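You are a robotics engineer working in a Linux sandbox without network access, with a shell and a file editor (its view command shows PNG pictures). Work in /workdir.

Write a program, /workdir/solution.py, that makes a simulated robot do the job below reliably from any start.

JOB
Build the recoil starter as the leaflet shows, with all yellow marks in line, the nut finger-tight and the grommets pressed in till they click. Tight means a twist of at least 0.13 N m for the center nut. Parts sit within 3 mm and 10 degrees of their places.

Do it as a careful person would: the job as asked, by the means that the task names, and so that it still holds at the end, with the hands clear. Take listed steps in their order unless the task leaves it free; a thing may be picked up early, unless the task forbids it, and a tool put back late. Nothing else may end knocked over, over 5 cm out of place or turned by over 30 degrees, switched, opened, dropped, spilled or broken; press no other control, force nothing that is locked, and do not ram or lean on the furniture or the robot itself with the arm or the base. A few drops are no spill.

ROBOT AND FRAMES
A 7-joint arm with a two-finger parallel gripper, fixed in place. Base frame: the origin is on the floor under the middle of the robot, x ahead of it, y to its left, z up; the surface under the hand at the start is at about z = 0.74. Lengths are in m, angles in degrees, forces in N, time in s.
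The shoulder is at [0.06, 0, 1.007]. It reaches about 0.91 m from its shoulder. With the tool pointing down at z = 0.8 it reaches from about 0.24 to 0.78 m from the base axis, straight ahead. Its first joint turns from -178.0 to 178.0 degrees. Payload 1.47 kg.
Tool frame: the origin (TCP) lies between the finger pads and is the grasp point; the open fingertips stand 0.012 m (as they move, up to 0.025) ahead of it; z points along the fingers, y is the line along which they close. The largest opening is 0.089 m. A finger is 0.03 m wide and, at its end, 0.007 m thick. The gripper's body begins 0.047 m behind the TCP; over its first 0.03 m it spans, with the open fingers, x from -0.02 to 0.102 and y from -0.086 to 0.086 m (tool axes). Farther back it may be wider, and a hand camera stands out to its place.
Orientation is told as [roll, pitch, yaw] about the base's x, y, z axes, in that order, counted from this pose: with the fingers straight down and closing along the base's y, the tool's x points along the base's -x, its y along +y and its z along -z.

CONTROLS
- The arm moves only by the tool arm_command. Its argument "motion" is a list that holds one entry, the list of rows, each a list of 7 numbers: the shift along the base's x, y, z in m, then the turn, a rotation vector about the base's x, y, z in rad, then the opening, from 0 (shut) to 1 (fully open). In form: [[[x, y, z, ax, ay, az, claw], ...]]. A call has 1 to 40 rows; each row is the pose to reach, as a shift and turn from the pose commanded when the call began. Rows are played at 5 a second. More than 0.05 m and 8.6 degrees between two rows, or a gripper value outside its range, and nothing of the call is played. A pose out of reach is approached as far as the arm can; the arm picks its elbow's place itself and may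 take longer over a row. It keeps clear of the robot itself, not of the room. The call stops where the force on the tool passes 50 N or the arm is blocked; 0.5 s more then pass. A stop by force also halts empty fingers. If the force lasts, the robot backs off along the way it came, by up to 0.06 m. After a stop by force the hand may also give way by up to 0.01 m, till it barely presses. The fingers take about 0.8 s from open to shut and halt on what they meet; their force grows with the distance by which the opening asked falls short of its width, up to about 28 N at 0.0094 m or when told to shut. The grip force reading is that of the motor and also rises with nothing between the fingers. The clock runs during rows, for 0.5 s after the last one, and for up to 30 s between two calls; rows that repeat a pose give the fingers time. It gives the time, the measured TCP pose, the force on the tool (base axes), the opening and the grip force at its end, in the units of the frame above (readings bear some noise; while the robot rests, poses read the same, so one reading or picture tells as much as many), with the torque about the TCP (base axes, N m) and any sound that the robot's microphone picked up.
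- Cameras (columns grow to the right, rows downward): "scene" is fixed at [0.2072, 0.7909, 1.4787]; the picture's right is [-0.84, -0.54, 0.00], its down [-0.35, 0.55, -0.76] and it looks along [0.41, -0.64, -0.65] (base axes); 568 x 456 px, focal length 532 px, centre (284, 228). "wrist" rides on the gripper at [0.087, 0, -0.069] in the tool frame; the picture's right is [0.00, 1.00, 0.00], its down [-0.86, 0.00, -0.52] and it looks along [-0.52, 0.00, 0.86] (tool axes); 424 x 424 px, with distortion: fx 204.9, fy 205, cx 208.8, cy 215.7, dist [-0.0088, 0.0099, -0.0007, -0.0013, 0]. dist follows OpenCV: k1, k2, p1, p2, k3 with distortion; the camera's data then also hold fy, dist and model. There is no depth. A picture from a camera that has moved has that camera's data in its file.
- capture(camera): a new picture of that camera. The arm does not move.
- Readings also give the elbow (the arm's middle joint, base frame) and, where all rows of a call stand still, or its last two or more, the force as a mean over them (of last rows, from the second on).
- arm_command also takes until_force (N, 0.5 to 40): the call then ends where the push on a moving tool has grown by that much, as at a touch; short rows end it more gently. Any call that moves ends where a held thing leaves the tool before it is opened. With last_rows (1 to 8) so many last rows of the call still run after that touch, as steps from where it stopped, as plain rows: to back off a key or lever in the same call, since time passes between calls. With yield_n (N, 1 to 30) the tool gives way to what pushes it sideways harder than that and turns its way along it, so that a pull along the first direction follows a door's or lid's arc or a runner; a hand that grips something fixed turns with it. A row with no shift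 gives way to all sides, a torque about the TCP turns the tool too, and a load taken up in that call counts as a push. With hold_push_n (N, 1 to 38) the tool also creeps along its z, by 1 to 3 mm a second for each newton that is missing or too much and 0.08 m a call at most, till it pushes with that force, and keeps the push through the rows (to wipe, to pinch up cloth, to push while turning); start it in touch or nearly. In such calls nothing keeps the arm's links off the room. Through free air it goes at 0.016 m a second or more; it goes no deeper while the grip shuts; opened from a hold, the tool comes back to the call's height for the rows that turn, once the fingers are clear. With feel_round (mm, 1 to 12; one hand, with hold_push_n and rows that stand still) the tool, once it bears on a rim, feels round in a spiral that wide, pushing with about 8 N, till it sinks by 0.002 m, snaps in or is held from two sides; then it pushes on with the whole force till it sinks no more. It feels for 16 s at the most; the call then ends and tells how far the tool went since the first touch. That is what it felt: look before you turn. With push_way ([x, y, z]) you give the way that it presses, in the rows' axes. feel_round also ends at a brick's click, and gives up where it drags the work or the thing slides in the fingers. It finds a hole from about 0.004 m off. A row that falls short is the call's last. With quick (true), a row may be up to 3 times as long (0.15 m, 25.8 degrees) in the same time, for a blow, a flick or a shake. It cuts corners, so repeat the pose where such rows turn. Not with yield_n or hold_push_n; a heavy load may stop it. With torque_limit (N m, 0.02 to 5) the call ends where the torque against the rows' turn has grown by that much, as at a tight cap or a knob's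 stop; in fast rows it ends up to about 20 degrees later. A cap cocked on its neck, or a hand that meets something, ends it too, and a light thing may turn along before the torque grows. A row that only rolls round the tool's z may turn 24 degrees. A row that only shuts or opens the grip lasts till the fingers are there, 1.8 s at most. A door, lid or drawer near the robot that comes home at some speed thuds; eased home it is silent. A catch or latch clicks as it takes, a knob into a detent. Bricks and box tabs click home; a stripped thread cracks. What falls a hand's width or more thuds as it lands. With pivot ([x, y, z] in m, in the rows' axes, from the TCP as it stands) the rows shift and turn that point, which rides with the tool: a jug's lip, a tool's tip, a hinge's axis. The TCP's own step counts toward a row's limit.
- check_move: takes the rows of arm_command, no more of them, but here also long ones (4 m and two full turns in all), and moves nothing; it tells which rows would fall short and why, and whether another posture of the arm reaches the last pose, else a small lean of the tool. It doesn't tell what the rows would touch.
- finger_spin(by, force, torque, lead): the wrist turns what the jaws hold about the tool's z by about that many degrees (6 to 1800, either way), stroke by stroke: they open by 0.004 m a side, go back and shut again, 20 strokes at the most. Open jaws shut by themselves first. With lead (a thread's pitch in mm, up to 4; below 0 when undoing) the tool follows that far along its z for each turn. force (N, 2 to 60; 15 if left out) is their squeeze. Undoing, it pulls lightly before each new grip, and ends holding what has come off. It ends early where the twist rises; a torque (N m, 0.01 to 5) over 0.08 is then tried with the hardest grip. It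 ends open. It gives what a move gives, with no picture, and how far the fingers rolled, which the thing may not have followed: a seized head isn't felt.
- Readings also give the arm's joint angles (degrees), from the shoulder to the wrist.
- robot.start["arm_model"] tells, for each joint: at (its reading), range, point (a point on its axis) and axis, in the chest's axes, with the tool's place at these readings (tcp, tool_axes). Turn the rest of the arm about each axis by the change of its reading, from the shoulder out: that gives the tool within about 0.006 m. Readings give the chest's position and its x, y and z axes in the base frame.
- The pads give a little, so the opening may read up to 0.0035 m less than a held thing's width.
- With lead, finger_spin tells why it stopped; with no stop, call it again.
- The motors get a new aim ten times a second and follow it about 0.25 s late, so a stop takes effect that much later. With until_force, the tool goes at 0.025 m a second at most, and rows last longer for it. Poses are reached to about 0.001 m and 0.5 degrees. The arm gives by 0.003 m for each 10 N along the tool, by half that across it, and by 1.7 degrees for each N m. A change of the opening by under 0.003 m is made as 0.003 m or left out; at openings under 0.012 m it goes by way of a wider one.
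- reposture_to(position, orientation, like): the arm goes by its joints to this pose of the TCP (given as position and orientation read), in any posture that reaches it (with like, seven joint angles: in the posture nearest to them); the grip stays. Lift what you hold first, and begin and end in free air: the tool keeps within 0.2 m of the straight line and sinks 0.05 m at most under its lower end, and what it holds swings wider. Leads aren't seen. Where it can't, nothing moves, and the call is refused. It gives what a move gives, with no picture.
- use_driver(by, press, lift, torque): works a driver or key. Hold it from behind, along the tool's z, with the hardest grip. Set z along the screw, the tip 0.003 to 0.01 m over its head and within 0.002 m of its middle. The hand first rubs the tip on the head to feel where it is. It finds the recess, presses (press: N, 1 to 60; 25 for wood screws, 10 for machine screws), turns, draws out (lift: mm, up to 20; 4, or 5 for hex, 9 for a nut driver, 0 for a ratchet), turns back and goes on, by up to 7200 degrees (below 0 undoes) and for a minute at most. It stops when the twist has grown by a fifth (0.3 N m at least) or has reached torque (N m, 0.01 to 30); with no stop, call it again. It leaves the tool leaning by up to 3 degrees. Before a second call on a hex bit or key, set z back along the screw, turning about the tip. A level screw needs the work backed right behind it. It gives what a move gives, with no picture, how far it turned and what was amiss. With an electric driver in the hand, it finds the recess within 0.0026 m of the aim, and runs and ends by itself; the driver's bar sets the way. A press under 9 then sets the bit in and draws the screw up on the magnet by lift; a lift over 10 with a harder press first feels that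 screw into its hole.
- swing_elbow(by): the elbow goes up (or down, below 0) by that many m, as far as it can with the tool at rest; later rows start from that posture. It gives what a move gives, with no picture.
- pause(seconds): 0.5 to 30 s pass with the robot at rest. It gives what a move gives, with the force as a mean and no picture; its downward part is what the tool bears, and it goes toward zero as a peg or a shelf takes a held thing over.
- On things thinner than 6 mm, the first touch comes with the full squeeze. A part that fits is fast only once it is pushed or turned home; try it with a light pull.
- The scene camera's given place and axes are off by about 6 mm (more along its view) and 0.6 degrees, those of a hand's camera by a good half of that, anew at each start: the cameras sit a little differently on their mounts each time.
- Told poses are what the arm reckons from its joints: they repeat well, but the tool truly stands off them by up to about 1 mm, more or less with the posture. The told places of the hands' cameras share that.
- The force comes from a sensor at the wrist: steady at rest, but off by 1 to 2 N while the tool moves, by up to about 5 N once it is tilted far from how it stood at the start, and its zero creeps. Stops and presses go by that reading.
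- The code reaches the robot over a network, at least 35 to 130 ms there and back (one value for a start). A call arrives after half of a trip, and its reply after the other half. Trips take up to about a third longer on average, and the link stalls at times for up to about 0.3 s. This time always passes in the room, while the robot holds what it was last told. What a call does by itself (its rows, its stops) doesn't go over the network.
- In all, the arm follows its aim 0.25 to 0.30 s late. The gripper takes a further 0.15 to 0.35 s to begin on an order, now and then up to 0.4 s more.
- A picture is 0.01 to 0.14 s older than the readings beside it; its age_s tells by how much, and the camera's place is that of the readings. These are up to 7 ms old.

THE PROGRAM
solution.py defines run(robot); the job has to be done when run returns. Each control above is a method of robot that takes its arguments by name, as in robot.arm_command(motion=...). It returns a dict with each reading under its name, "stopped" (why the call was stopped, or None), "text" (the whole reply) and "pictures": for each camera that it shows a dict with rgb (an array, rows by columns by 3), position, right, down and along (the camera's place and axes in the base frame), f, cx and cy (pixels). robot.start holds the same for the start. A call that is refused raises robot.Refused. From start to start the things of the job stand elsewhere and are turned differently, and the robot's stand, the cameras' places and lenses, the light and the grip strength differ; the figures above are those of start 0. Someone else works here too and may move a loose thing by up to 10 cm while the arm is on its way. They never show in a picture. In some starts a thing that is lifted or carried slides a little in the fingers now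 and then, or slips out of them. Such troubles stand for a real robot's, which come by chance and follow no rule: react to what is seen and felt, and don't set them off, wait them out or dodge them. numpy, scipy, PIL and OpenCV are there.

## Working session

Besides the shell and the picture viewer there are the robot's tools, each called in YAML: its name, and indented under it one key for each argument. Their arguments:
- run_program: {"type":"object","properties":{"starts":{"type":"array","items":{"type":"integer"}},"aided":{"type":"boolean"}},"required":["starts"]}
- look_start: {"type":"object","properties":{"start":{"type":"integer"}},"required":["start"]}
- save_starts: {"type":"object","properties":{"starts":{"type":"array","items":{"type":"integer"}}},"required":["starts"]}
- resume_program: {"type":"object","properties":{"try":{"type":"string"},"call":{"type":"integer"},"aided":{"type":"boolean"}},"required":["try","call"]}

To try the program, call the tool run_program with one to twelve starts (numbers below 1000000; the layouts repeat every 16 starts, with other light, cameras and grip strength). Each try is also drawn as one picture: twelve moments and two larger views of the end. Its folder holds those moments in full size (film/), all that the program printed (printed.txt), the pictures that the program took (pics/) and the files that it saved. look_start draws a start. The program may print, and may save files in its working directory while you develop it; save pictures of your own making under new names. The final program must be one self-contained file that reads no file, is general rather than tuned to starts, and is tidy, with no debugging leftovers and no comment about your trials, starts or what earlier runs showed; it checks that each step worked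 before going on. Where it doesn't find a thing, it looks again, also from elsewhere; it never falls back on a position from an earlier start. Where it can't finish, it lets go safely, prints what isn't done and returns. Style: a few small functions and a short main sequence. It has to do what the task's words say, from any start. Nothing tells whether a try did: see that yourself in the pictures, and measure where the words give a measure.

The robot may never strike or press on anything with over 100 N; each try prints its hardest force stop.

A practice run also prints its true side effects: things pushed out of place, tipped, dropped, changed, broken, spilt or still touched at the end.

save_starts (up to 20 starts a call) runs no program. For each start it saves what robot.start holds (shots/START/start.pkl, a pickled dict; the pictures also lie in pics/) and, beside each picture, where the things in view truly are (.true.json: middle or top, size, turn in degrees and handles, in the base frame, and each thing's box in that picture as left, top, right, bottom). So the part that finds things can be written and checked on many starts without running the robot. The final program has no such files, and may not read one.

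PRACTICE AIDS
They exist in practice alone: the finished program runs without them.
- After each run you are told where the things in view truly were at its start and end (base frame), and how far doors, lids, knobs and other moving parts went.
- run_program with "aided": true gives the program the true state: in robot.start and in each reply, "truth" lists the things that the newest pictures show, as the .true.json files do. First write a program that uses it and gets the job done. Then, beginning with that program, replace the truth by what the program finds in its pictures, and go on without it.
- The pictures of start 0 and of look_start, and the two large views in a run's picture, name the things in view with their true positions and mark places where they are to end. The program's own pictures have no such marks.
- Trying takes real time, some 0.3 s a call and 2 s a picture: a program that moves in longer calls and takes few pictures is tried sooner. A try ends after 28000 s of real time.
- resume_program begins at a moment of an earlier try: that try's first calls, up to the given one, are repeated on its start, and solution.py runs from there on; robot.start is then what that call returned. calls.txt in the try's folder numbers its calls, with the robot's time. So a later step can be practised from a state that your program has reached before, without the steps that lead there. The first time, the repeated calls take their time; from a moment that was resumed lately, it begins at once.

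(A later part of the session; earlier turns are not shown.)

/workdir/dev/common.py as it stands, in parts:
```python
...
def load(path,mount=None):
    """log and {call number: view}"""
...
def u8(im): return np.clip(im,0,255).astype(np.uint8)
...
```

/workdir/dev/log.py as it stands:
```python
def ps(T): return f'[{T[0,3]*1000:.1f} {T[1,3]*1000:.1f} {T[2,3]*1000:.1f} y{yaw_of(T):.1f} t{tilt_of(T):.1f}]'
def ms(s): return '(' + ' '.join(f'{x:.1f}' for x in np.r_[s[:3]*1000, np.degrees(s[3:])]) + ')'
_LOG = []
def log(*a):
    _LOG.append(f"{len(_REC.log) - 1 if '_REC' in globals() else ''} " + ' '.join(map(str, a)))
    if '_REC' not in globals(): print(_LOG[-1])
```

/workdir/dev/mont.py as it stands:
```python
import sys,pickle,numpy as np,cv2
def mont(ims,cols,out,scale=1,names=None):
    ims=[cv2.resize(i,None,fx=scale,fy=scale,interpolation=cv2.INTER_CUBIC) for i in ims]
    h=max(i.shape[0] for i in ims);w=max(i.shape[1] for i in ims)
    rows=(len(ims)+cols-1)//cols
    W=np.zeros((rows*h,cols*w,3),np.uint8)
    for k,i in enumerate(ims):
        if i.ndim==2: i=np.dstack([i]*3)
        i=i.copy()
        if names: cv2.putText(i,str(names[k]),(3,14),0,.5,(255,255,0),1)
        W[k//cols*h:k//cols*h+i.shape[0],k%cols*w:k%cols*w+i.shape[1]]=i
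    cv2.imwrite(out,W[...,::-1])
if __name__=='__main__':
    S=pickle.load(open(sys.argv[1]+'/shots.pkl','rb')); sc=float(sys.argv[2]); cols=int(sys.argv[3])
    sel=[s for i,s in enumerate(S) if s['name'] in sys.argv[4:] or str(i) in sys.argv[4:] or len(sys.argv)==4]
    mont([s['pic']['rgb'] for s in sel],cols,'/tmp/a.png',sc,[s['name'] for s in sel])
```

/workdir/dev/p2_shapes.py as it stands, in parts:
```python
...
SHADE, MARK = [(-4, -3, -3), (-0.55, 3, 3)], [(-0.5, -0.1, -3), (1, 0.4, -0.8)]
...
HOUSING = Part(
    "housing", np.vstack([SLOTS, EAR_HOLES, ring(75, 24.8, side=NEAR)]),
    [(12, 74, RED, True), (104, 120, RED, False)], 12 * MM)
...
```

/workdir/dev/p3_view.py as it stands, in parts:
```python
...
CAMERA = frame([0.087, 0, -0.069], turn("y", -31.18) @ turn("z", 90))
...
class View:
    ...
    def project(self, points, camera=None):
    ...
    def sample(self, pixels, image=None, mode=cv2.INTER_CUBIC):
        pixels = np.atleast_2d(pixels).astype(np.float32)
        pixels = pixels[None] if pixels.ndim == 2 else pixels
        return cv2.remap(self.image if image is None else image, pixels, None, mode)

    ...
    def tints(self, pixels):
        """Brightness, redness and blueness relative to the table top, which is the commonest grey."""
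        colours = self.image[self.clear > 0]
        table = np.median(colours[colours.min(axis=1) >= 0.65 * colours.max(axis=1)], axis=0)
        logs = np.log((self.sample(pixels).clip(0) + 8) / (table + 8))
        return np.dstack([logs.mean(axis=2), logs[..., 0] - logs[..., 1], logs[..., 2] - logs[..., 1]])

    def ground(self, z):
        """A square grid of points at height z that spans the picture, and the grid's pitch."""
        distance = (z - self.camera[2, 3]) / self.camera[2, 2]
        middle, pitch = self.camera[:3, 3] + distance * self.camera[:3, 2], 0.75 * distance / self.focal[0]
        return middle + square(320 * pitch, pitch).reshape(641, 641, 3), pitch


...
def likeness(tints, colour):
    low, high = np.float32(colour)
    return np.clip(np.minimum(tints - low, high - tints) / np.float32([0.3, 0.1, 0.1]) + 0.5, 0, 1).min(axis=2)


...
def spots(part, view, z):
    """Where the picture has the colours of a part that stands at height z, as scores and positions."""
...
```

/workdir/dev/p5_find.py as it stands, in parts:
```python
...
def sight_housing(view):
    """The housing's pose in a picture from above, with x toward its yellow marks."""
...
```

run_program:
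  starts: [33,34,35,36,37,38,39,40,42,44,46,47]

```text
start 33: the program ran to its end; ended at 560 s after 265 calls; force stops 0; side effects: none; picture: runs/008_start33/film.png
truly, at the start (base frame, m): spring cassette middle [0.712, 0.004, 0.75], turned -106.0 degrees; rope pulley middle [0.673, 0.443, 0.752], turned -87.0 degrees; starter pawl middle [0.616, 0.02, 0.745], turned -78.0 degrees; starter pawl middle [0.619, -0.045, 0.745], turned -111.0 degrees; starter pawl middle [0.629, -0.113, 0.745], turned -77.0 degrees; friction spring middle [0.555, 0.5, 0.752], turned -90.0 degrees; pawl retainer middle [0.765, -0.128, 0.745], turned -86.0 degrees; copper washer middle [0.555, 0.445, 0.757], turned -90.0 degrees; center nut middle [0.555, 0.39, 0.754], turned -85.0 degrees; mounting grommet middle [0.535, 0.005, 0.755], turned -90.0 degrees; mounting grommet middle [0.535, -0.045, 0.755], turned -90.0 degrees; mounting grommet middle [0.535, -0.095, 0.755], turned -90.0 degrees
truly, at the end (base frame, m): rope pulley middle [0.64, 0.199, 0.775], turned -92.0 degrees; starter pawl middle [0.653, 0.242, 0.782], turned 61.0 degrees; starter pawl middle [0.596, 0.189, 0.782], turned 178.0 degrees; starter pawl middle [0.67, 0.166, 0.782], turned -62.0 degrees; pawl retainer middle [0.64, 0.2, 0.795], turned -55.0 degrees; copper washer middle [0.641, 0.2, 0.801], turned -59.0 degrees; center nut middle [0.64, 0.2, 0.808], turned 150.0 degrees; mounting grommet middle [0.594, 0.12, 0.777], turned -88.0 degrees; mounting grommet middle [0.732, 0.2, 0.777], turned -65.0 degrees; mounting grommet middle [0.594, 0.279, 0.777], turned -49.0 degrees; leaflet middle [0.966, 0.182, 0.873], turned -84.0 degrees
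spring cassette: the spring cassette is not where it was seen
The recoil starter is built.

start 34: the program ran to its end; ended at 365 s after 200 calls; force stops 0; side effects: none; picture: runs/008_start34/film.png
truly, at the start (base frame, m): spring cassette middle [0.718, 0.029, 0.75], turned -86.0 degrees; rope pulley middle [0.678, 0.448, 0.752], turned -89.0 degrees; starter pawl middle [0.609, -0.01, 0.745], turned -81.0 degrees; starter pawl middle [0.611, -0.055, 0.745], turned -105.0 degrees; starter pawl middle [0.615, -0.147, 0.745], turned -112.0 degrees; friction spring middle [0.555, 0.5, 0.752], turned -90.0 degrees; pawl retainer middle [0.725, -0.103, 0.745], turned -100.0 degrees; copper washer middle [0.555, 0.445, 0.757], turned -90.0 degrees; center nut middle [0.555, 0.39, 0.754], turned -90.0 degrees; mounting grommet middle [0.535, 0.005, 0.755], turned -90.0 degrees; mounting grommet middle [0.535, -0.045, 0.755], turned -90.0 degrees; mounting grommet middle [0.535, -0.095, 0.755], turned -90.0 degrees
truly, at the end (base frame, m): rope pulley middle [0.639, 0.201, 0.775], turned -94.0 degrees; starter pawl middle [0.596, 0.192, 0.782], turned 178.0 degrees; starter pawl middle [0.612, -0.053, 0.745], turned -101.0 degrees; starter pawl middle [0.668, 0.166, 0.782], turned -65.0 degrees; friction spring middle [0.555, 0.5, 0.752], turned -90.0 degrees; pawl retainer middle [0.725, -0.103, 0.745], turned -100.0 degrees; copper washer middle [0.555, 0.445, 0.757], turned -90.0 degrees; center nut middle [0.555, 0.39, 0.754], turned -90.0 degrees; mounting grommet middle [0.535, 0.005, 0.755], turned -90.0 degrees; mounting grommet middle [0.535, -0.045, 0.755], turned -90.0 degrees; mounting grommet middle [0.535, -0.095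, 0.755], turned -90.0 degrees; leaflet middle [0.947, 0.082, 0.873], turned -102.0 degrees
starter pawl: the starter pawl is not in its seat
starter pawl: the arm fell short of its goal
starter pawl: the arm fell short of its goal
starter pawl: the arm fell short of its goal
starter pawl: the arm fell short of its goal
starter pawl: the arm fell short of its goal
Not done: the starter pawl could not be fitted.

start 35: the program ran to its end; ended at 585 s after 270 calls; force stops 0; side effects: none; picture: runs/008_start35/film.png
truly, at the start (base frame, m): spring cassette middle [0.74, -0.005, 0.75], turned -96.0 degrees; rope pulley middle [0.707, 0.442, 0.752], turned -85.0 degrees; starter pawl middle [0.65, 0.05, 0.745], turned -74.0 degrees; starter pawl middle [0.621, -0.019, 0.745], turned -98.0 degrees; starter pawl middle [0.618, -0.123, 0.745], turned -107.0 degrees; friction spring middle [0.555, 0.5, 0.752], turned -90.0 degrees; pawl retainer middle [0.773, -0.101, 0.745], turned -84.0 degrees; copper washer middle [0.555, 0.445, 0.757], turned -90.0 degrees; center nut middle [0.558, 0.402, 0.754], turned -85.0 degrees; mounting grommet middle [0.535, 0.005, 0.755], turned -90.0 degrees; mounting grommet middle [0.535, -0.045, 0.755], turned -90.0 degrees; mounting grommet middle [0.535, -0.095, 0.755], turned -90.0 degrees
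truly, at the end (base frame, m): rope pulley middle [0.641, 0.2, 0.775], turned -89.0 degrees; starter pawl middle [0.653, 0.244, 0.782], turned 59.0 degrees; starter pawl middle [0.673, 0.168, 0.782], turned -60.0 degrees; starter pawl middle [0.598, 0.188, 0.782], turned -180.0 degrees; pawl retainer middle [0.64, 0.2, 0.795], turned -57.0 degrees; copper washer middle [0.64, 0.2, 0.801], turned -75.0 degrees; center nut middle [0.64, 0.2, 0.808], turned 154.0 degrees; mounting grommet middle [0.732, 0.2, 0.777], turned -85.0 degrees; mounting grommet middle [0.594, 0.279, 0.777], turned -53.0 degrees; mounting grommet middle [0.594, 0.12, 0.777], turned -65.0 degrees; leaflet middle [0.933, 0.212, 0.873], turned -97.0 degrees
center nut: the arm fell short of its goal
The recoil starter is built.

start 36: the program ran to its end; ended at 192 s after 118 calls; force stops 0; side effects: none; picture: runs/008_start36/film.png
truly, at the start (base frame, m): spring cassette middle [0.744, 0.033, 0.75], turned -90.0 degrees; rope pulley middle [0.687, 0.413, 0.752], turned -95.0 degrees; starter pawl middle [0.659, 0.06, 0.745], turned -111.0 degrees; starter pawl middle [0.664, -0.03, 0.745], turned -108.0 degrees; starter pawl middle [0.617, -0.088, 0.745], turned -98.0 degrees; friction spring middle [0.555, 0.5, 0.752], turned -90.0 degrees; pawl retainer middle [0.743, -0.125, 0.745], turned -90.0 degrees; copper washer middle [0.555, 0.445, 0.757], turned -90.0 degrees; center nut middle [0.56, 0.404, 0.754], turned -91.0 degrees; mounting grommet middle [0.535, 0.005, 0.755], turned -90.0 degrees; mounting grommet middle [0.535, -0.045, 0.755], turned -90.0 degrees; mounting grommet middle [0.535, -0.095, 0.755], turned -90.0 degrees
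truly, at the end (base frame, m): rope pulley middle [0.64, 0.199, 0.775], turned -95.0 degrees; starter pawl middle [0.674, 0.175, 0.786], turned -59.0 degrees; starter pawl middle [0.596, 0.192, 0.782], turned 174.0 degrees; starter pawl middle [0.617, -0.088, 0.745], turned -98.0 degrees; friction spring middle [0.555, 0.5, 0.752], turned -90.0 degrees; pawl retainer middle [0.743, -0.125, 0.745], turned -90.0 degrees; copper washer middle [0.555, 0.445, 0.757], turned -90.0 degrees; center nut middle [0.56, 0.404, 0.754], turned -91.0 degrees; mounting grommet middle [0.535, -0.045, 0.755], turned -90.0 degrees; mounting grommet middle [0.535, -0.095, 0.755], turned -90.0 degrees; leaflet middle [0.932, 0.171, 0.873], turned -99.0 degrees
starter pawl: the starter pawl is not in its seat
starter pawl: something is in the way of the fingers at the starter pawl
starter pawl: something is in the way of the fingers at the starter pawl
Not done: the arm fell short of its goal.

start 37: the program ran to its end; ended at 410 s after 200 calls; force stops 0; side effects: none; picture: runs/008_start37/film.png
truly, at the start (base frame, m): spring cassette middle [0.748, 0.043, 0.75], turned -61.0 degrees; rope pulley middle [0.687, 0.447, 0.752], turned -82.0 degrees; starter pawl middle [0.639, 0.021, 0.745], turned -67.0 degrees; starter pawl middle [0.655, -0.046, 0.745], turned -103.0 degrees; starter pawl middle [0.68, -0.135, 0.745], turned -65.0 degrees; friction spring middle [0.555, 0.5, 0.752], turned -90.0 degrees; pawl retainer middle [0.77, -0.132, 0.745], turned -93.0 degrees; copper washer middle [0.555, 0.445, 0.757], turned -90.0 degrees; center nut middle [0.555, 0.39, 0.754], turned -90.0 degrees; mounting grommet middle [0.535, 0.005, 0.755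], turned -90.0 degrees; mounting grommet middle [0.535, -0.045, 0.755], turned -90.0 degrees; mounting grommet middle [0.535, -0.095, 0.755], turned -90.0 degrees
truly, at the end (base frame, m): rope pulley middle [0.639, 0.201, 0.775], turned -93.0 degrees; starter pawl middle [0.669, 0.167, 0.782], turned -61.0 degrees; starter pawl middle [0.596, 0.192, 0.782], turned 179.0 degrees; starter pawl middle [0.679, -0.134, 0.745], turned -64.0 degrees; friction spring middle [0.555, 0.5, 0.752], turned -90.0 degrees; pawl retainer middle [0.77, -0.132, 0.745], turned -93.0 degrees; copper washer middle [0.555, 0.445, 0.757], turned -90.0 degrees; center nut middle [0.555, 0.39, 0.754], turned -90.0 degrees; mounting grommet middle [0.535, 0.005, 0.755], turned -90.0 degrees; mounting grommet middle [0.535, -0.045, 0.755], turned -90.0 degrees; mounting grommet middle [0.535, -0.095, 0.755], turned -90.0 degrees; leaflet middle [0.936, 0.212, 0.873], turned -84.0 degrees
starter pawl: the starter pawl is not in its seat
starter pawl: the arm fell short of its goal
starter pawl: the arm fell short of its goal
starter pawl: the arm fell short of its goal
starter pawl: the arm fell short of its goal
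starter pawl: the arm fell short of its goal
Not done: the starter pawl could not be fitted.

start 38: the program ran to its end; ended at 698 s after 320 calls; force stops 0; side effects: none; picture: runs/008_start38/film.png
truly, at the start (base frame, m): spring cassette middle [0.766, 0.025, 0.75], turned -123.0 degrees; rope pulley middle [0.698, 0.418, 0.752], turned -82.0 degrees; starter pawl middle [0.689, -0.013, 0.745], turned -56.0 degrees; starter pawl middle [0.633, 0.032, 0.745], turned -83.0 degrees; starter pawl middle [0.666, -0.058, 0.745], turned -106.0 degrees; friction spring middle [0.555, 0.5, 0.752], turned -90.0 degrees; pawl retainer middle [0.802, -0.085, 0.745], turned -100.0 degrees; copper washer middle [0.555, 0.445, 0.757], turned -90.0 degrees; center nut middle [0.551, 0.407, 0.754], turned -86.0 degrees; mounting grommet middle [0.535, 0.005, 0.755], turned -90.0 degrees; mounting grommet middle [0.535, -0.045, 0.755], turned -90.0 degrees; mounting grommet middle [0.535, -0.095, 0.755], turned -90.0 degrees
truly, at the end (base frame, m): rope pulley middle [0.64, 0.2, 0.775], turned -90.0 degrees; starter pawl middle [0.597, 0.189, 0.782], turned -179.0 degrees; starter pawl middle [0.653, 0.243, 0.782], turned 60.0 degrees; starter pawl middle [0.672, 0.167, 0.782], turned -62.0 degrees; pawl retainer middle [0.641, 0.2, 0.795], turned -61.0 degrees; copper washer middle [0.641, 0.2, 0.801], turned -63.0 degrees; center nut middle [0.64, 0.2, 0.808], turned 154.0 degrees; mounting grommet middle [0.594, 0.12, 0.777], turned -91.0 degrees; mounting grommet middle [0.732, 0.2, 0.777], turned -69.0 degrees; mounting grommet middle [0.594, 0.279, 0.777], turned -49.0 degrees; leaflet middle [0.911, 0.311, 0.873], turned -93.0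 degrees
friction spring: the friction spring does not go into its seat
friction spring: the friction spring does not go into its seat
The recoil starter is built.

start 39: the program ran to its end; ended at 490 s after 301 calls; force stops 0; side effects: none; picture: runs/008_start39/film.png
truly, at the start (base frame, m): spring cassette middle [0.751, 0.039, 0.75], turned -77.0 degrees; rope pulley middle [0.692, 0.415, 0.752], turned -64.0 degrees; starter pawl middle [0.568, 0.059, 0.745], turned -101.0 degrees; starter pawl middle [0.624, 0.004, 0.745], turned -91.0 degrees; starter pawl middle [0.591, -0.097, 0.745], turned -88.0 degrees; friction spring middle [0.555, 0.5, 0.752], turned -90.0 degrees; pawl retainer middle [0.785, -0.111, 0.745], turned -94.0 degrees; copper washer middle [0.555, 0.445, 0.757], turned -90.0 degrees; center nut middle [0.551, 0.409, 0.754], turned -94.0 degrees; mounting grommet middle [0.535, 0.005, 0.755], turned -90.0 degrees; mounting grommet middle [0.535, -0.045, 0.755], turned -90.0 degrees; mounting grommet middle [0.535, -0.095, 0.755], turned -90.0 degrees
truly, at the end (base frame, m): rope pulley middle [0.64, 0.2, 0.775], turned -90.0 degrees; starter pawl middle [0.596, 0.189, 0.782], turned 180.0 degrees; starter pawl middle [0.671, 0.167, 0.782], turned -61.0 degrees; starter pawl middle [0.653, 0.243, 0.782], turned 60.0 degrees; friction spring middle [0.557, 0.498, 0.752], turned -92.0 degrees; pawl retainer middle [0.785, -0.111, 0.745], turned -94.0 degrees; copper washer middle [0.555, 0.445, 0.757], turned -90.0 degrees; center nut middle [0.551, 0.409, 0.754], turned -94.0 degrees; mounting grommet middle [0.535, 0.005, 0.755], turned -90.0 degrees; mounting grommet middle [0.535, -0.045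, 0.755], turned -90.0 degrees; mounting grommet middle [0.535, -0.095, 0.755], turned -90.0 degrees
friction spring: the friction spring does not go into its seat
friction spring: the friction spring does not go into its seat
friction spring: the friction spring does not go into its seat
friction spring: the friction spring does not go into its seat
friction spring: the friction spring does not go into its seat
friction spring: the friction spring does not go into its seat
Not done: the friction spring could not be fitted.

start 40: the program ran to its end; ended at 218 s after 140 calls; force stops 0; side effects: rs friction is still touched; picture: runs/008_start40/film.png
truly, at the start (base frame, m): spring cassette middle [0.735, 0.049, 0.75], turned -82.0 degrees; rope pulley middle [0.681, 0.435, 0.752], turned -104.0 degrees; starter pawl middle [0.63, 0.038, 0.745], turned -113.0 degrees; starter pawl middle [0.597, -0.047, 0.745], turned -95.0 degrees; starter pawl middle [0.676, -0.112, 0.745], turned -61.0 degrees; friction spring middle [0.555, 0.5, 0.752], turned -90.0 degrees; pawl retainer middle [0.78, -0.062, 0.745], turned -123.0 degrees; copper washer middle [0.554, 0.447, 0.757], turned -88.0 degrees; center nut middle [0.558, 0.407, 0.754], turned -96.0 degrees; mounting grommet middle [0.535, 0.005, 0.755], turned -90.0 degrees; mounting grommet middle [0.535, -0.045, 0.755], turned -90.0 degrees; mounting grommet middle [0.535, -0.095, 0.755], turned -90.0 degrees
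truly, at the end (base frame, m): rope pulley middle [0.64, 0.2, 0.775], turned -87.0 degrees; starter pawl middle [0.598, 0.187, 0.782], turned -178.0 degrees; starter pawl middle [0.674, 0.169, 0.782], turned -59.0 degrees; starter pawl middle [0.651, 0.244, 0.782], turned 62.0 degrees; friction spring middle [0.552, 0.498, 0.898], turned -104.0 degrees; pawl retainer middle [0.78, -0.062, 0.745], turned -123.0 degrees; copper washer middle [0.554, 0.447, 0.757], turned -88.0 degrees; center nut middle [0.558, 0.407, 0.754], turned -96.0 degrees; mounting grommet middle [0.535, 0.005, 0.755], turned -90.0 degrees; mounting grommet middle [0.535, -0.045, 0.755], turned -90.0 degrees; mounting grommet middle [0.535, -0.095, 0.755], turned -90.0 degrees; leaflet middle [0.914, 0.25, 0.873], turned -87.0 degrees
friction spring: the arm fell short of its goal
Not done: the arm fell short of its goal.

start 42: the program ran to its end; ended at 28 s after 16 calls; force stops 0; side effects: none; picture: runs/008_start42/film.png
truly, at the start (base frame, m): spring cassette middle [0.72, 0.022, 0.75], turned -87.0 degrees; rope pulley middle [0.787, 0.414, 0.752], turned -113.0 degrees; starter pawl middle [0.618, 0.06, 0.745], turned -93.0 degrees; starter pawl middle [0.621, -0.007, 0.745], turned -110.0 degrees; starter pawl middle [0.608, -0.14, 0.745], turned -92.0 degrees; friction spring middle [0.555, 0.5, 0.752], turned -90.0 degrees; pawl retainer middle [0.74, -0.092, 0.745], turned -93.0 degrees; copper washer middle [0.557, 0.445, 0.757], turned -90.0 degrees; center nut middle [0.552, 0.404, 0.754], turned -95.0 degrees; mounting grommet middle [0.535, 0.005, 0.755], turned -90.0 degrees; mounting grommet middle [0.535, -0.045, 0.755], turned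 -90.0 degrees; mounting grommet middle [0.535, -0.095, 0.755], turned -90.0 degrees
truly, at the end (base frame, m): spring cassette middle [0.72, 0.022, 0.75], turned -87.0 degrees; rope pulley middle [0.787, 0.414, 0.752], turned -113.0 degrees; starter pawl middle [0.618, 0.06, 0.745], turned -93.0 degrees; starter pawl middle [0.621, -0.007, 0.745], turned -110.0 degrees; starter pawl middle [0.608, -0.14, 0.745], turned -92.0 degrees; friction spring middle [0.555, 0.5, 0.752], turned -90.0 degrees; pawl retainer middle [0.74, -0.092, 0.745], turned -93.0 degrees; copper washer middle [0.557, 0.445, 0.757], turned -90.0 degrees; center nut middle [0.552, 0.404, 0.754], turned -95.0 degrees; mounting grommet middle [0.535, 0.005, 0.755], turned -90.0 degrees; mounting grommet middle [0.535, -0.045, 0.755], turned -90.0 degrees; mounting grommet middle [0.535, -0.095, 0.755], turned -90.0 degrees; leaflet middle [0.913, 0.094, 0.873], turned -87.0 degrees
Not done: the housing could not be measured.

start 44: the program ran to its end; ended at 347 s after 226 calls; force stops 0; side effects: none; picture: runs/008_start44/film.png
truly, at the start (base frame, m): spring cassette middle [0.738, -0.004, 0.75], turned -107.0 degrees; rope pulley middle [0.768, 0.408, 0.752], turned -78.0 degrees; starter pawl middle [0.658, 0.024, 0.745], turned -111.0 degrees; starter pawl middle [0.643, -0.03, 0.745], turned -94.0 degrees; starter pawl middle [0.647, -0.141, 0.745], turned -75.0 degrees; friction spring middle [0.555, 0.5, 0.752], turned -90.0 degrees; pawl retainer middle [0.734, -0.13, 0.745], turned -101.0 degrees; copper washer middle [0.555, 0.445, 0.757], turned -90.0 degrees; center nut middle [0.556, 0.406, 0.754], turned -86.0 degrees; mounting grommet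 middle [0.535, 0.005, 0.755], turned -90.0 degrees; mounting grommet middle [0.535, -0.045, 0.755], turned -90.0 degrees; mounting grommet middle [0.535, -0.095, 0.755], turned -90.0 degrees
truly, at the end (base frame, m): rope pulley middle [0.64, 0.2, 0.775], turned -90.0 degrees; starter pawl middle [0.597, 0.188, 0.782], turned -179.0 degrees; starter pawl middle [0.653, 0.242, 0.782], turned 61.0 degrees; pawl retainer middle [0.64, 0.2, 0.795], turned -73.0 degrees; copper washer middle [0.557, 0.429, 0.749], turned -113.0 degrees; center nut middle [0.557, 0.405, 0.754], turned -86.0 degrees; mounting grommet middle [0.535, 0.005, 0.755], turned -90.0 degrees; mounting grommet middle [0.535, -0.045, 0.755], turned -90.0 degrees; mounting grommet middle [0.535, -0.095, 0.755], turned -90.0 degrees
starter pawl: the starter pawl was missed
copper washer: the copper washer was missed
copper washer: the copper washer was missed
copper washer: the copper washer was missed
copper washer: the copper washer was missed
copper washer: something is in the way of the fingers at the copper washer
copper washer: something is in the way of the fingers at the copper washer
Not done: the copper washer could not be fitted.

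start 46: the program ran to its end; ended at 57 s after 42 calls; force stops 0; side effects: none; picture: runs/008_start46/film.png
truly, at the start (base frame, m): spring cassette middle [0.721, 0.027, 0.75], turned -82.0 degrees; rope pulley middle [0.706, 0.409, 0.752], turned -64.0 degrees; starter pawl middle [0.611, -0.008, 0.745], turned -70.0 degrees; starter pawl middle [0.563, 0.064, 0.745], turned -105.0 degrees; starter pawl middle [0.595, -0.115, 0.745], turned -108.0 degrees; friction spring middle [0.555, 0.5, 0.752], turned -90.0 degrees; pawl retainer middle [0.727, -0.091, 0.745], turned -127.0 degrees; copper washer middle [0.553, 0.447, 0.757], turned -97.0 degrees; center nut middle [0.555, 0.39, 0.754], turned -90.0 degrees; mounting grommet middle [0.535, 0.005, 0.755], turned -90.0 degrees; mounting grommet middle [0.535, -0.045, 0.755], turned -90.0 degrees; mounting grommet middle [0.535, -0.095, 0.755], turned -90.0 degrees
truly, at the end (base frame, m): spring cassette middle [0.721, 0.027, 0.75], turned -82.0 degrees; rope pulley middle [0.706, 0.409, 0.752], turned -64.0 degrees; starter pawl middle [0.611, -0.008, 0.745], turned -70.0 degrees; starter pawl middle [0.563, 0.064, 0.745], turned -105.0 degrees; starter pawl middle [0.595, -0.115, 0.745], turned -108.0 degrees; friction spring middle [0.555, 0.5, 0.752], turned -90.0 degrees; pawl retainer middle [0.727, -0.091, 0.745], turned -127.0 degrees; copper washer middle [0.553, 0.447, 0.757], turned -97.0 degrees; center nut middle [0.555, 0.39, 0.754], turned -90.0 degrees; mounting grommet middle [0.535, 0.005, 0.755], turned -90.0 degrees; mounting grommet middle [0.535, -0.045, 0.755], turned -90.0 degrees; mounting grommet middle [0.535, -0.095, 0.755], turned -90.0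 degrees; leaflet middle [0.952, 0.275, 0.873], turned -83.0 degrees
spring cassette: the spring cassette can't be gripped as it lies
spring cassette: the spring cassette can't be gripped as it lies
spring cassette: the spring cassette can't be gripped as it lies
spring cassette: the spring cassette can't be gripped as it lies
spring cassette: the spring cassette can't be gripped as it lies
spring cassette: the spring cassette can't be gripped as it lies
Not done: the spring cassette could not be fitted.

start 47: the program ran to its end; ended at 394 s after 257 calls; force stops 0; side effects: none; picture: runs/008_start47/film.png
truly, at the start (base frame, m): spring cassette middle [0.712, 0.003, 0.75], turned -79.0 degrees; rope pulley middle [0.698, 0.415, 0.752], turned -112.0 degrees; starter pawl middle [0.524, 0.068, 0.745], turned -96.0 degrees; starter pawl middle [0.639, 0.031, 0.745], turned -110.0 degrees; starter pawl middle [0.655, -0.055, 0.745], turned -85.0 degrees; friction spring middle [0.555, 0.5, 0.752], turned -90.0 degrees; pawl retainer middle [0.717, -0.14, 0.745], turned -87.0 degrees; copper washer middle [0.558, 0.458, 0.753], turned -94.0 degrees; center nut middle [0.555, 0.39, 0.754], turned -90.0 degrees; mounting grommet middle [0.535, 0.005, 0.755], turned -90.0 degrees; mounting grommet middle [0.535, -0.045, 0.755], turned -90.0 degrees; mounting grommet middle [0.535, -0.095, 0.755], turned -90.0 degrees
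truly, at the end (base frame, m): rope pulley middle [0.641, 0.2, 0.775], turned -90.0 degrees; starter pawl middle [0.654, 0.244, 0.782], turned 59.0 degrees; starter pawl middle [0.672, 0.167, 0.782], turned -60.0 degrees; starter pawl middle [0.598, 0.189, 0.782], turned 180.0 degrees; pawl retainer middle [0.641, 0.2, 0.795], turned 30.0 degrees; copper washer middle [0.558, 0.458, 0.753], turned -94.0 degrees; center nut middle [0.555, 0.39, 0.754], turned -90.0 degrees; mounting grommet middle [0.535, 0.005, 0.755], turned -90.0 degrees; mounting grommet middle [0.535, -0.045, 0.755], turned -90.0 degrees; mounting grommet middle [0.535, -0.095, 0.755], turned -90.0 degrees
spring cassette: stopped in row 5: the held thing left the tool; the commanded pose is now the measured one
copper washer: no loose copper washer was found
copper washer: something is in the way of the fingers at the copper washer
copper washer: something is in the way of the fingers at the copper washer
copper washer: something is in the way of the fingers at the copper washer
copper washer: something is in the way of the fingers at the copper washer
copper washer: something is in the way of the fingers at the copper washer
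Not done: the arm fell short of its goal.
```

```bash
cd /workdir; for s in 42 46; do echo "--- $s"; head -8 runs/008_start$s/notes.txt | cut -c1-200; done; cat > /tmp/short.py <<'E'
import pickle,glob,sys,re
for d in sorted(glob.glob(f'/workdir/runs/{sys.argv[1]}_start*')):
    L=pickle.load(open(d+'/log.pkl','rb')); seen=set()
    for i,(n,k,r) in enumerate(L):
        m=re.search(r'out of reach[^\n]*',r.get('text') or '')
        if m:
            key=(str([round(x,2) for x in r['position']]))
            if key in seen: continue
            seen.add(key); print(d[-7:],i,r['position'],r['orientation'],[round(a) for a in r['joint angles']],m.group(0)[47:])
E
python3 /tmp/short.py 008; grep -h cal runs/008_*/notes.txt
```

```text
--- 42

--- 46
15 cal [0.81, 0.78, 0.82, 0.79, 0.82, 0.79, 0.87] (-0.5 1.0 3.5 -0.1 0.1 0.4) [640.2 199.9 750.5 y-0.5 t0.0]
23 == spring cassette 36.8 [2, -6, -8, 144, -2, 9, 2]
25   seen spring cassette [(0.83, '[726.6 27.2 738.7 y-172.7 t0.0]')]
25 !! the spring cassette can't be gripped as it lies [690.6 25.9 850.1 y2.3 t149.0] 0.0889 None
26 == spring cassette 41.6 [4, 25, -1, 118, 4, 6, -3]
28   seen spring cassette [(0.82, '[726.7 27.1 738.4 y-172.5 t0.0]')]
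28 !! the spring cassette can't be gripped as it lies [688.4 26.0 851.2 y2.3 t148.9] 0.0889 None
29 == spring cassette 44.6 [4, 25, -1, 119, 4, 6, -3]
15 cal [0.98, 0.97, 0.99, 0.96, 0.97, 0.98, 0.96] (0.7 3.0 -2.7 -0.4 0.2 0.4) [639.8 199.9 751.2 y179.5 t0.0]
15 cal [0.85, 0.81, 0.93, 0.84, 0.91, 0.81, 0.88] (7.4 -0.3 -5.3 -0.2 -0.1 -0.4) [638.9 200.4 750.9 y-179.4 t0.0]
15 cal [0.98, 0.98, 0.98, 0.92, 0.97, 0.94, 0.96] (-0.9 0.7 -5.0 0.0 -0.4 -0.7) [640.0 200.3 752.1 y-179.6 t0.0]
15 cal [0.97, 0.98, 0.97, 0.93, 0.97, 0.94, 0.96] (-0.3 1.1 -0.4 0.0 -0.0 -1.0) [639.8 199.5 750.6 y-179.7 t0.0]
15 cal [0.95, 0.97, 0.97, 0.94, 0.96, 0.96, 0.94] (-1.3 0.7 -0.3 -0.1 -0.1 0.8) [641.0 200.2 751.0 y179.1 t0.0]
15 cal [0.92, 0.89, 0.96, 0.86, 0.9, 0.83, 0.91] (-0.6 -3.3 0.8 -0.4 -0.2 -0.5) [640.3 199.7 751.2 y-179.7 t0.0]
15 cal [0.98, 0.98, 0.98, 0.94, 0.97, 0.95, 0.97] (4.6 -1.8 -6.6 -0.2 0.0 -0.0) [640.4 199.4 751.6 y179.8 t0.0]
15 cal [0.97, 0.96, 0.97, 0.93, 0.97, 0.94, 0.96] (-0.8 -1.0 -1.9 0.3 -0.5 -0.7) [640.2 199.7 751.3 y-179.4 t0.0]
15 cal [0.99, 0.98, 0.98, 0.92, 0.94, 0.88, 0.97] (-2.7 0.1 -1.7 -0.1 -0.0 -0.1) [640.1 198.9 751.4 y-179.9 t0.0]
15 cal [0.81, 0.78, 0.82, 0.79, 0.82, 0.79, 0.87] (-0.5 1.0 3.5 -0.1 0.1 0.4) [640.2 199.9 750.5 y-0.5 t0.0]
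15 cal [0.9, 0.93, 0.95, 0.88, 0.89, 0.89, 0.93] (-2.2 1.3 2.4 -0.5 -0.2 0.1) [640.5 199.3 751.0 y179.9 t0.0]
```

```bash
cd /workdir; cat > /tmp/t1.py <<'E'
exec(open('/workdir/dev/common.py').read())
ims=[]
for s in (42,46,34):
    L,V=load(f'runs/008_start{s}',CAMERA); v=list(V.values())[0]
    f=spots(HOUSING,v,.751); print(f, ps(sight_housing(v)))
    grid,_=v.ground(.751); px=v.project(grid); m=likeness(v.tints(px),MARK)
    ims+=[u8(v.sample(px))[150:490,150:490],u8(m*255)[150:490,150:490]]
mont(ims,6,'/tmp/a.png')
for s in (34,35,40):
    L,V=load(f'runs/008_start{s}')
    N=open(f'runs/008_start{s}/notes.txt').read().split('\n')
    i=[int(l.split()[0]) for l in N if 'fell short' in l][0]
    for j in (i-1,i):
        n,k,r=L[j]
        if n=='arm_command': print(s,j,len(k['motion'][0]),np.round(k['motion'][0][-1],3),r['position'],r['orientation'],r['joint angles'],[l for l in r['text'].split('\n')[9:] if not l.startswith('chest')])
    print('\n'.join(l for l in N if l and abs(int(l.split()[0])-i)<6))
E
python3 /tmp/t1.py
```

```text
[(0.8595150113105774, array([0.65314979, 0.19137267, 0.751     ]))] [644.3 190.2 770.9 y174.4 t0.0]
[(0.6993343830108643, array([0.64771405, 0.2012864 , 0.751     ]))] [638.1 200.0 753.4 y-0.2 t0.0]
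[(0.741227388381958, array([0.63459343, 0.19963844, 0.751     ]))] [635.8 200.9 742.7 y-179.5 t0.0]
34 113 5 [0.    0.    0.    0.    0.    0.    0.029] [0.6638, 0.1634, 0.8159] [0.0, 0.1, -150.6] [7.9, 39.7, 9.4, 86.5, -7.4, 54.2, -10.0] ['elbow: [0.2841, 0.04, 1.199]', "joints allow a turn about the tool's z of: [210.0, -190.0]", 'the tool went since the first touch: [0.0005, 0.0003, -0.0005]']
34 114 4 [0.    0.    0.008 0.    0.    0.    0.029] [0.6625, 0.1627, 0.8177] [-0.1, -0.2, -150.6] [7.8, 39.5, 9.4, 86.5, -7.3, 54.8, -10.1] ['elbow: [0.2828, 0.0391, 1.1998]', "joints allow a turn about the tool's z of: [210.0, -190.0]"]
110   hand 0.014 (0.0 -0.0 0.0 0.0 0.0 1.1) 0.41 (-0.4 -0.3 -0.5 -0.0 0.0 1.2) 0.41 (0.6 -0.6 0.2 -3.8 -2.6 1.2) 0.43
112   down (0.8 0.7 10.6 0.0 -0.1 0.0) 0.014 [-0.5, 0.5, 1.6] None
113   felt (1.7 0.2 9.4 0.0 -0.1 0.3) 0.014 None None
114 !! the arm fell short of its goal [662.5 162.7 817.7 y29.4 t179.8] 0.014 None
119 == starter pawl 202.3 [-4, 26, -2, 111, 1, 42, 8]
35 176 6 [ 0.     0.     0.015 -0.     0.     0.     0.056] [0.5574, 0.4024, 0.7923] [0.1, 0.0, -54.3] [18.1, 48.3, 29.0, 81.4, -25.7, 56.7, -72.6] ['elbow: [0.2889, 0.102, 1.1678]', "joints allow a turn about the tool's z of: [280.0, -110.0]"]
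171   tri [557.8 402.5 749.5 y5.9 t0.0] 0.95 lean [558.0 402.0 749.7 y5.4 t2.7] 0.95
175   grip yaw 126 tilt 0 w 0.0173 (-3.4 -2.0 -0.1 -0.4 0.4 -0.3) moved (-4.5 -0.3 0.0 0.0 0.0 -5.1) 0.69
176 !! the arm fell short of its goal [557.4 402.4 792.3 y125.7 t179.9] 0.0173 None
181 == center nut 284.8 [18, 47, 29, 81, -25, 59, -73]
40 137 4 [-0.005 -0.002 -0.013 -0.002  0.003  0.     0.113] [0.6354, 0.1975, 0.8334] [0.1, 1.2, -159.4] [25.2, 33.9, -7.6, 93.0, 5.4, 52.2, -5.0] ['elbow: [0.2501, 0.082, 1.2207]', "joints allow a turn about the tool's z of: [200.0, -200.0]"]
132   hand 0.0217 (-0.2 -0.2 0.0 -0.0 -0.0 0.1) 0.51 (-3.8 -1.9 -0.2 0.0 -0.0 -0.1) 0.44 (-0.1 -0.8 3.7 1.2 -5.1 -0.1) 0.49
134   down (-0.4 0.0 15.8 0.1 -0.2 -0.0) 0.0209 [0.4, -0.2, 0.0] None
136   hand 0.0209 (-0.4 -0.3 0.0 -0.0 0.0 -0.0) 0.55 (5.8 2.1 8.7 -0.0 0.0 0.0) 0.78 (6.6 2.5 9.6 1.5 -1.0 0.0) 0.78
137 !! the arm fell short of its goal [635.4 197.5 833.4 y20.6 t178.8] 0.0209 None
```

View /tmp/a.png

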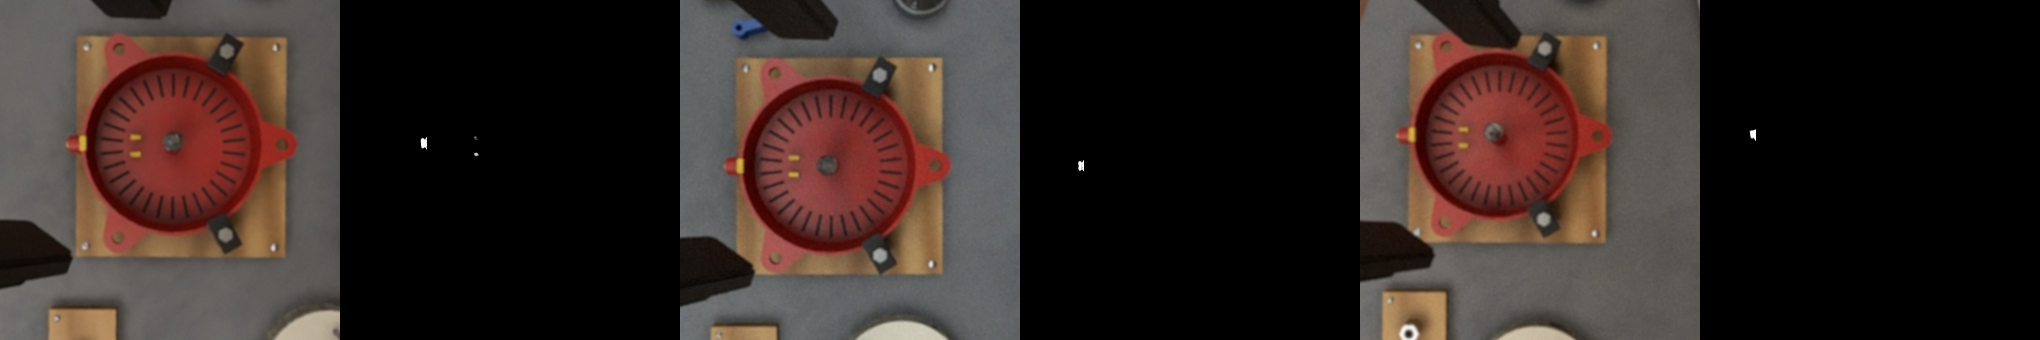

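```bash
cd /workdir; sel(){ awk -v p="$2" '/==/{on=index($0,p)} on' runs/008_start$1/notes.txt | grep -v seen | cut -c1-170 | head -$3; }; for s in 34 36 37; do echo "--- $s"; sel $s pulley 8 | grep -E "hand|check"; sel $s "starter pawl" 17; done
```

```text
--- 34
52   hand 0.044 (0.0 -0.0 0.0 -0.0 0.0 0.0) 0.82 (0.1 -0.0 0.1 -0.0 -0.0 -0.2) 0.83 (0.0 -0.0 0.1 -0.0 0.2 -0.1) 0.84
59   check (0.6 0.4 0.5 0.0 0.0 -0.3) 0.85
59 == starter pawl 91.4 [17, 14, 2, 131, -1, 4, 1]
63   tri [597.8 -9.8 740.5 y8.1 t0.0] 0.64 lean [598.2 -11.5 740.4 y8.0 t10.0] 0.68
67   grip yaw 8 tilt 0 w 0.014 (0.5 -0.5 -0.0 -0.0 0.1 -0.1) moved (0.1 -0.6 0.0 0.0 0.0 0.3) 0.4
70   hand 0.014 (-0.3 -0.0 0.0 -0.0 -0.0 1.0) 0.53 (-0.3 4.6 -4.5 0.0 -0.0 1.4) 0.6 (-1.5 4.4 -3.8 2.9 8.5 0.7) 0.58
72   down (0.5 0.5 0.7 0.1 0.2 0.1) 0.014 [-0.2, 0.1, 0.5] None
77   check (1.0 0.6 0.2 0.0 0.0 -1.3) 0.63
77 == starter pawl 120.6 [9, 8, 10, 139, -10, 2, 8]
81   tri [604.2 -141.6 740.0 y-21.6 t0.0] 0.62 lean [605.5 -141.1 740.5 y-21.3 t8.6] 0.66
85   grip yaw -22 tilt 0 w 0.014 (0.3 0.2 -0.1 -0.2 0.1 -0.1) moved (-0.5 0.4 0.0 0.0 0.0 -0.5) 0.37
88   hand 0.014 (0.1 0.1 0.0 0.0 0.0 1.0) 0.44 (-2.3 -1.4 -2.8 0.0 0.0 1.1) 0.46 (-6.2 -3.4 -6.5 0.1 3.8 0.4) 0.49
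90   down (0.6 0.4 9.6 -0.1 0.2 0.2) 0.014 [0.3, 0.3, 1.0] None
91   felt (-0.0 3.3 0.4 -0.5 -0.7 -0.1) 0.014 None  it sank and bears again, or is held from t
96   check (0.8 3.2 -0.4 0.0 0.0 -1.1) 0.7
96 !! the starter pawl is not in its seat [624.9 152.5 871.1 y15.0 t149.3] 0.0888 None
97 == starter pawl 153.8 [8, 16, 6, 128, -8, 6, 6]
103   tri [599.8 -50.8 739.9 y-14.2 t0.0] 0.68 lean [600.7 -50.2 740.0 y-13.8 t7.1] 0.71
107   grip yaw -14 tilt 0 w 0.014 (0.6 0.1 0.1 0.0 -0.0 -0.1) moved (-0.1 0.2 0.0 0.0 0.0 -0.0) 0.38
--- 36
52   hand 0.0446 (0.0 0.0 0.0 0.0 0.0 0.0) 0.93 (-0.0 -0.0 -0.1 -0.0 -0.0 0.1) 0.93 (0.0 -0.0 -0.0 -0.1 -0.2 0.2) 0.93
59   check (0.6 0.2 0.1 0.0 0.0 -0.1) 0.87
59 == starter pawl 95.4 [18, 14, 0, 131, -2, 4, 2]
63   tri [652.5 -25.2 739.6 y-17.9 t0.0] 0.9 lean [652.4 -25.9 739.7 y-18.0 t3.8] 0.93
67   grip yaw -18 tilt 0 w 0.014 (0.4 0.0 0.2 0.1 -0.0 0.1) moved (-0.3 0.5 0.0 0.0 0.0 -1.8) 0.53
70   hand 0.014 (-0.1 0.1 0.0 0.0 -0.0 0.7) 0.72 (-0.1 -0.2 0.3 0.0 0.0 0.7) 0.73 (-0.2 0.8 -0.5 1.1 0.9 0.6) 0.72
72   down (0.4 0.6 0.5 0.0 0.2 -0.2) 0.014 [-0.8, 0.2, 1.2] None
77   check (0.1 0.2 -0.2 0.0 0.0 0.4) 0.68
77 == starter pawl 125.7 [13, 8, 7, 140, -3, 2, 2]
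81   tri [648.2 64.9 740.1 y-20.6 t0.0] 0.86 lean [648.6 65.4 740.1 y-20.5 t4.2] 0.89
85   grip yaw -21 tilt 0 w 0.014 (-0.1 -0.1 0.1 0.2 -0.2 -0.1) moved (-0.7 0.3 0.0 0.0 0.0 -0.1) 0.55
88   hand 0.014 (0.1 0.2 0.0 -0.0 -0.0 0.3) 0.38 (-3.0 -1.4 -3.7 -0.0 0.0 0.6) 0.56 (-6.3 -3.1 -6.7 -1.9 3.6 -0.2) 0.58
90   down (0.1 0.9 6.3 -0.2 -0.1 0.0) 0.014 [-0.6, -0.4, 0.5] None
91   felt (-3.7 6.3 1.1 -0.3 -0.4 0.0) 0.014 None  it sank and bears again, or is held from t
96   check (-1.2 -0.7 -1.9 0.0 0.0 7.5) 0.11
96 !! the starter pawl is not in its seat [625.4 150.7 870.6 y14.8 t149.1] 0.0889 None
97 == starter pawl 163.3 [15, 16, 0, 128, -1, 5, 1]
103   tri [662.2 170.1 779.8 y30.7 t0.0] 0.73 lean [662.1 170.5 779.8 y30.9 t2.6] 0.74
105 !! something is in the way of the fingers at the starter pawl [662.9 170.2 812.5 y30.9 t179.9] 0.0245 None
--- 37
52   hand 0.0448 (0.1 0.0 0.0 -0.0 -0.0 0.1) 0.86 (0.0 0.0 -0.1 -0.0 -0.0 0.0) 0.86 (0.0 0.0 -0.1 0.1 0.0 0.0) 0.86
59   check (0.8 -0.2 0.4 0.0 0.0 0.0) 0.77
59 == starter pawl 94.1 [16, 14, 2, 130, -5, 5, 4]
63   tri [645.0 -43.5 740.4 y-14.2 t0.0] 0.7 lean [645.7 -42.6 740.5 y-13.7 t7.4] 0.7
67   grip yaw -14 tilt 0 w 0.014 (0.4 -0.3 0.3 0.0 -0.0 0.1) moved (0.1 -0.1 0.0 0.0 0.0 -0.0) 0.35
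70   hand 0.014 (0.0 -0.0 0.0 0.0 -0.0 0.5) 0.51 (0.2 4.3 -4.6 0.0 0.0 1.1) 0.59 (-1.0 6.8 -6.3 3.3 7.3 1.0) 0.67
72   down (0.2 0.2 0.8 0.1 -0.1 -0.1) 0.014 [-0.4, 0.2, 0.8] None
77   check (0.7 0.2 0.6 0.0 0.0 -1.1) 0.66
77 == starter pawl 123.6 [11, 8, 8, 139, -8, 2, 6]
81   tri [629.9 16.8 739.8 y21.8 t0.0] 0.69 lean [629.8 17.5 739.8 y22.0 t5.0] 0.72
85   grip yaw 22 tilt 0 w 0.014 (-0.1 -0.1 -0.1 0.1 0.0 -0.2) moved (-0.6 -0.0 0.0 0.0 0.0 -0.4) 0.37
88   hand 0.014 (0.0 0.0 0.0 0.0 0.0 1.8) 0.39 (-1.6 -0.8 -1.9 0.0 -0.0 1.8) 0.41 (-1.6 -1.4 -2.0 -3.0 -0.7 1.7) 0.41
90   down (0.5 -0.2 9.8 0.2 -0.2 0.1) 0.014 [-0.5, -0.4, 1.0] None
91   felt (0.5 4.3 0.5 -0.7 -0.5 0.1) 0.014 None  it sank and bears again, or is held from t
96   check (-1.4 1.1 0.6 0.0 0.0 3.7) 0.33
96 !! the starter pawl is not in its seat [626.5 151.6 871.0 y14.9 t148.9] 0.0884 None
97 == starter pawl 155.6 [5, 16, 8, 128, -12, 5, 9]
103   tri [670.4 -138.9 739.6 y23.3 t0.0] 0.61 lean [670.8 -139.4 739.5 y23.4 t4.2] 0.64
107   grip yaw 23 tilt 0 w 0.014 (0.1 0.2 -0.5 -0.1 0.1 0.1) moved (-1.1 -0.2 0.0 0.0 0.0 -0.1) 0.37
```

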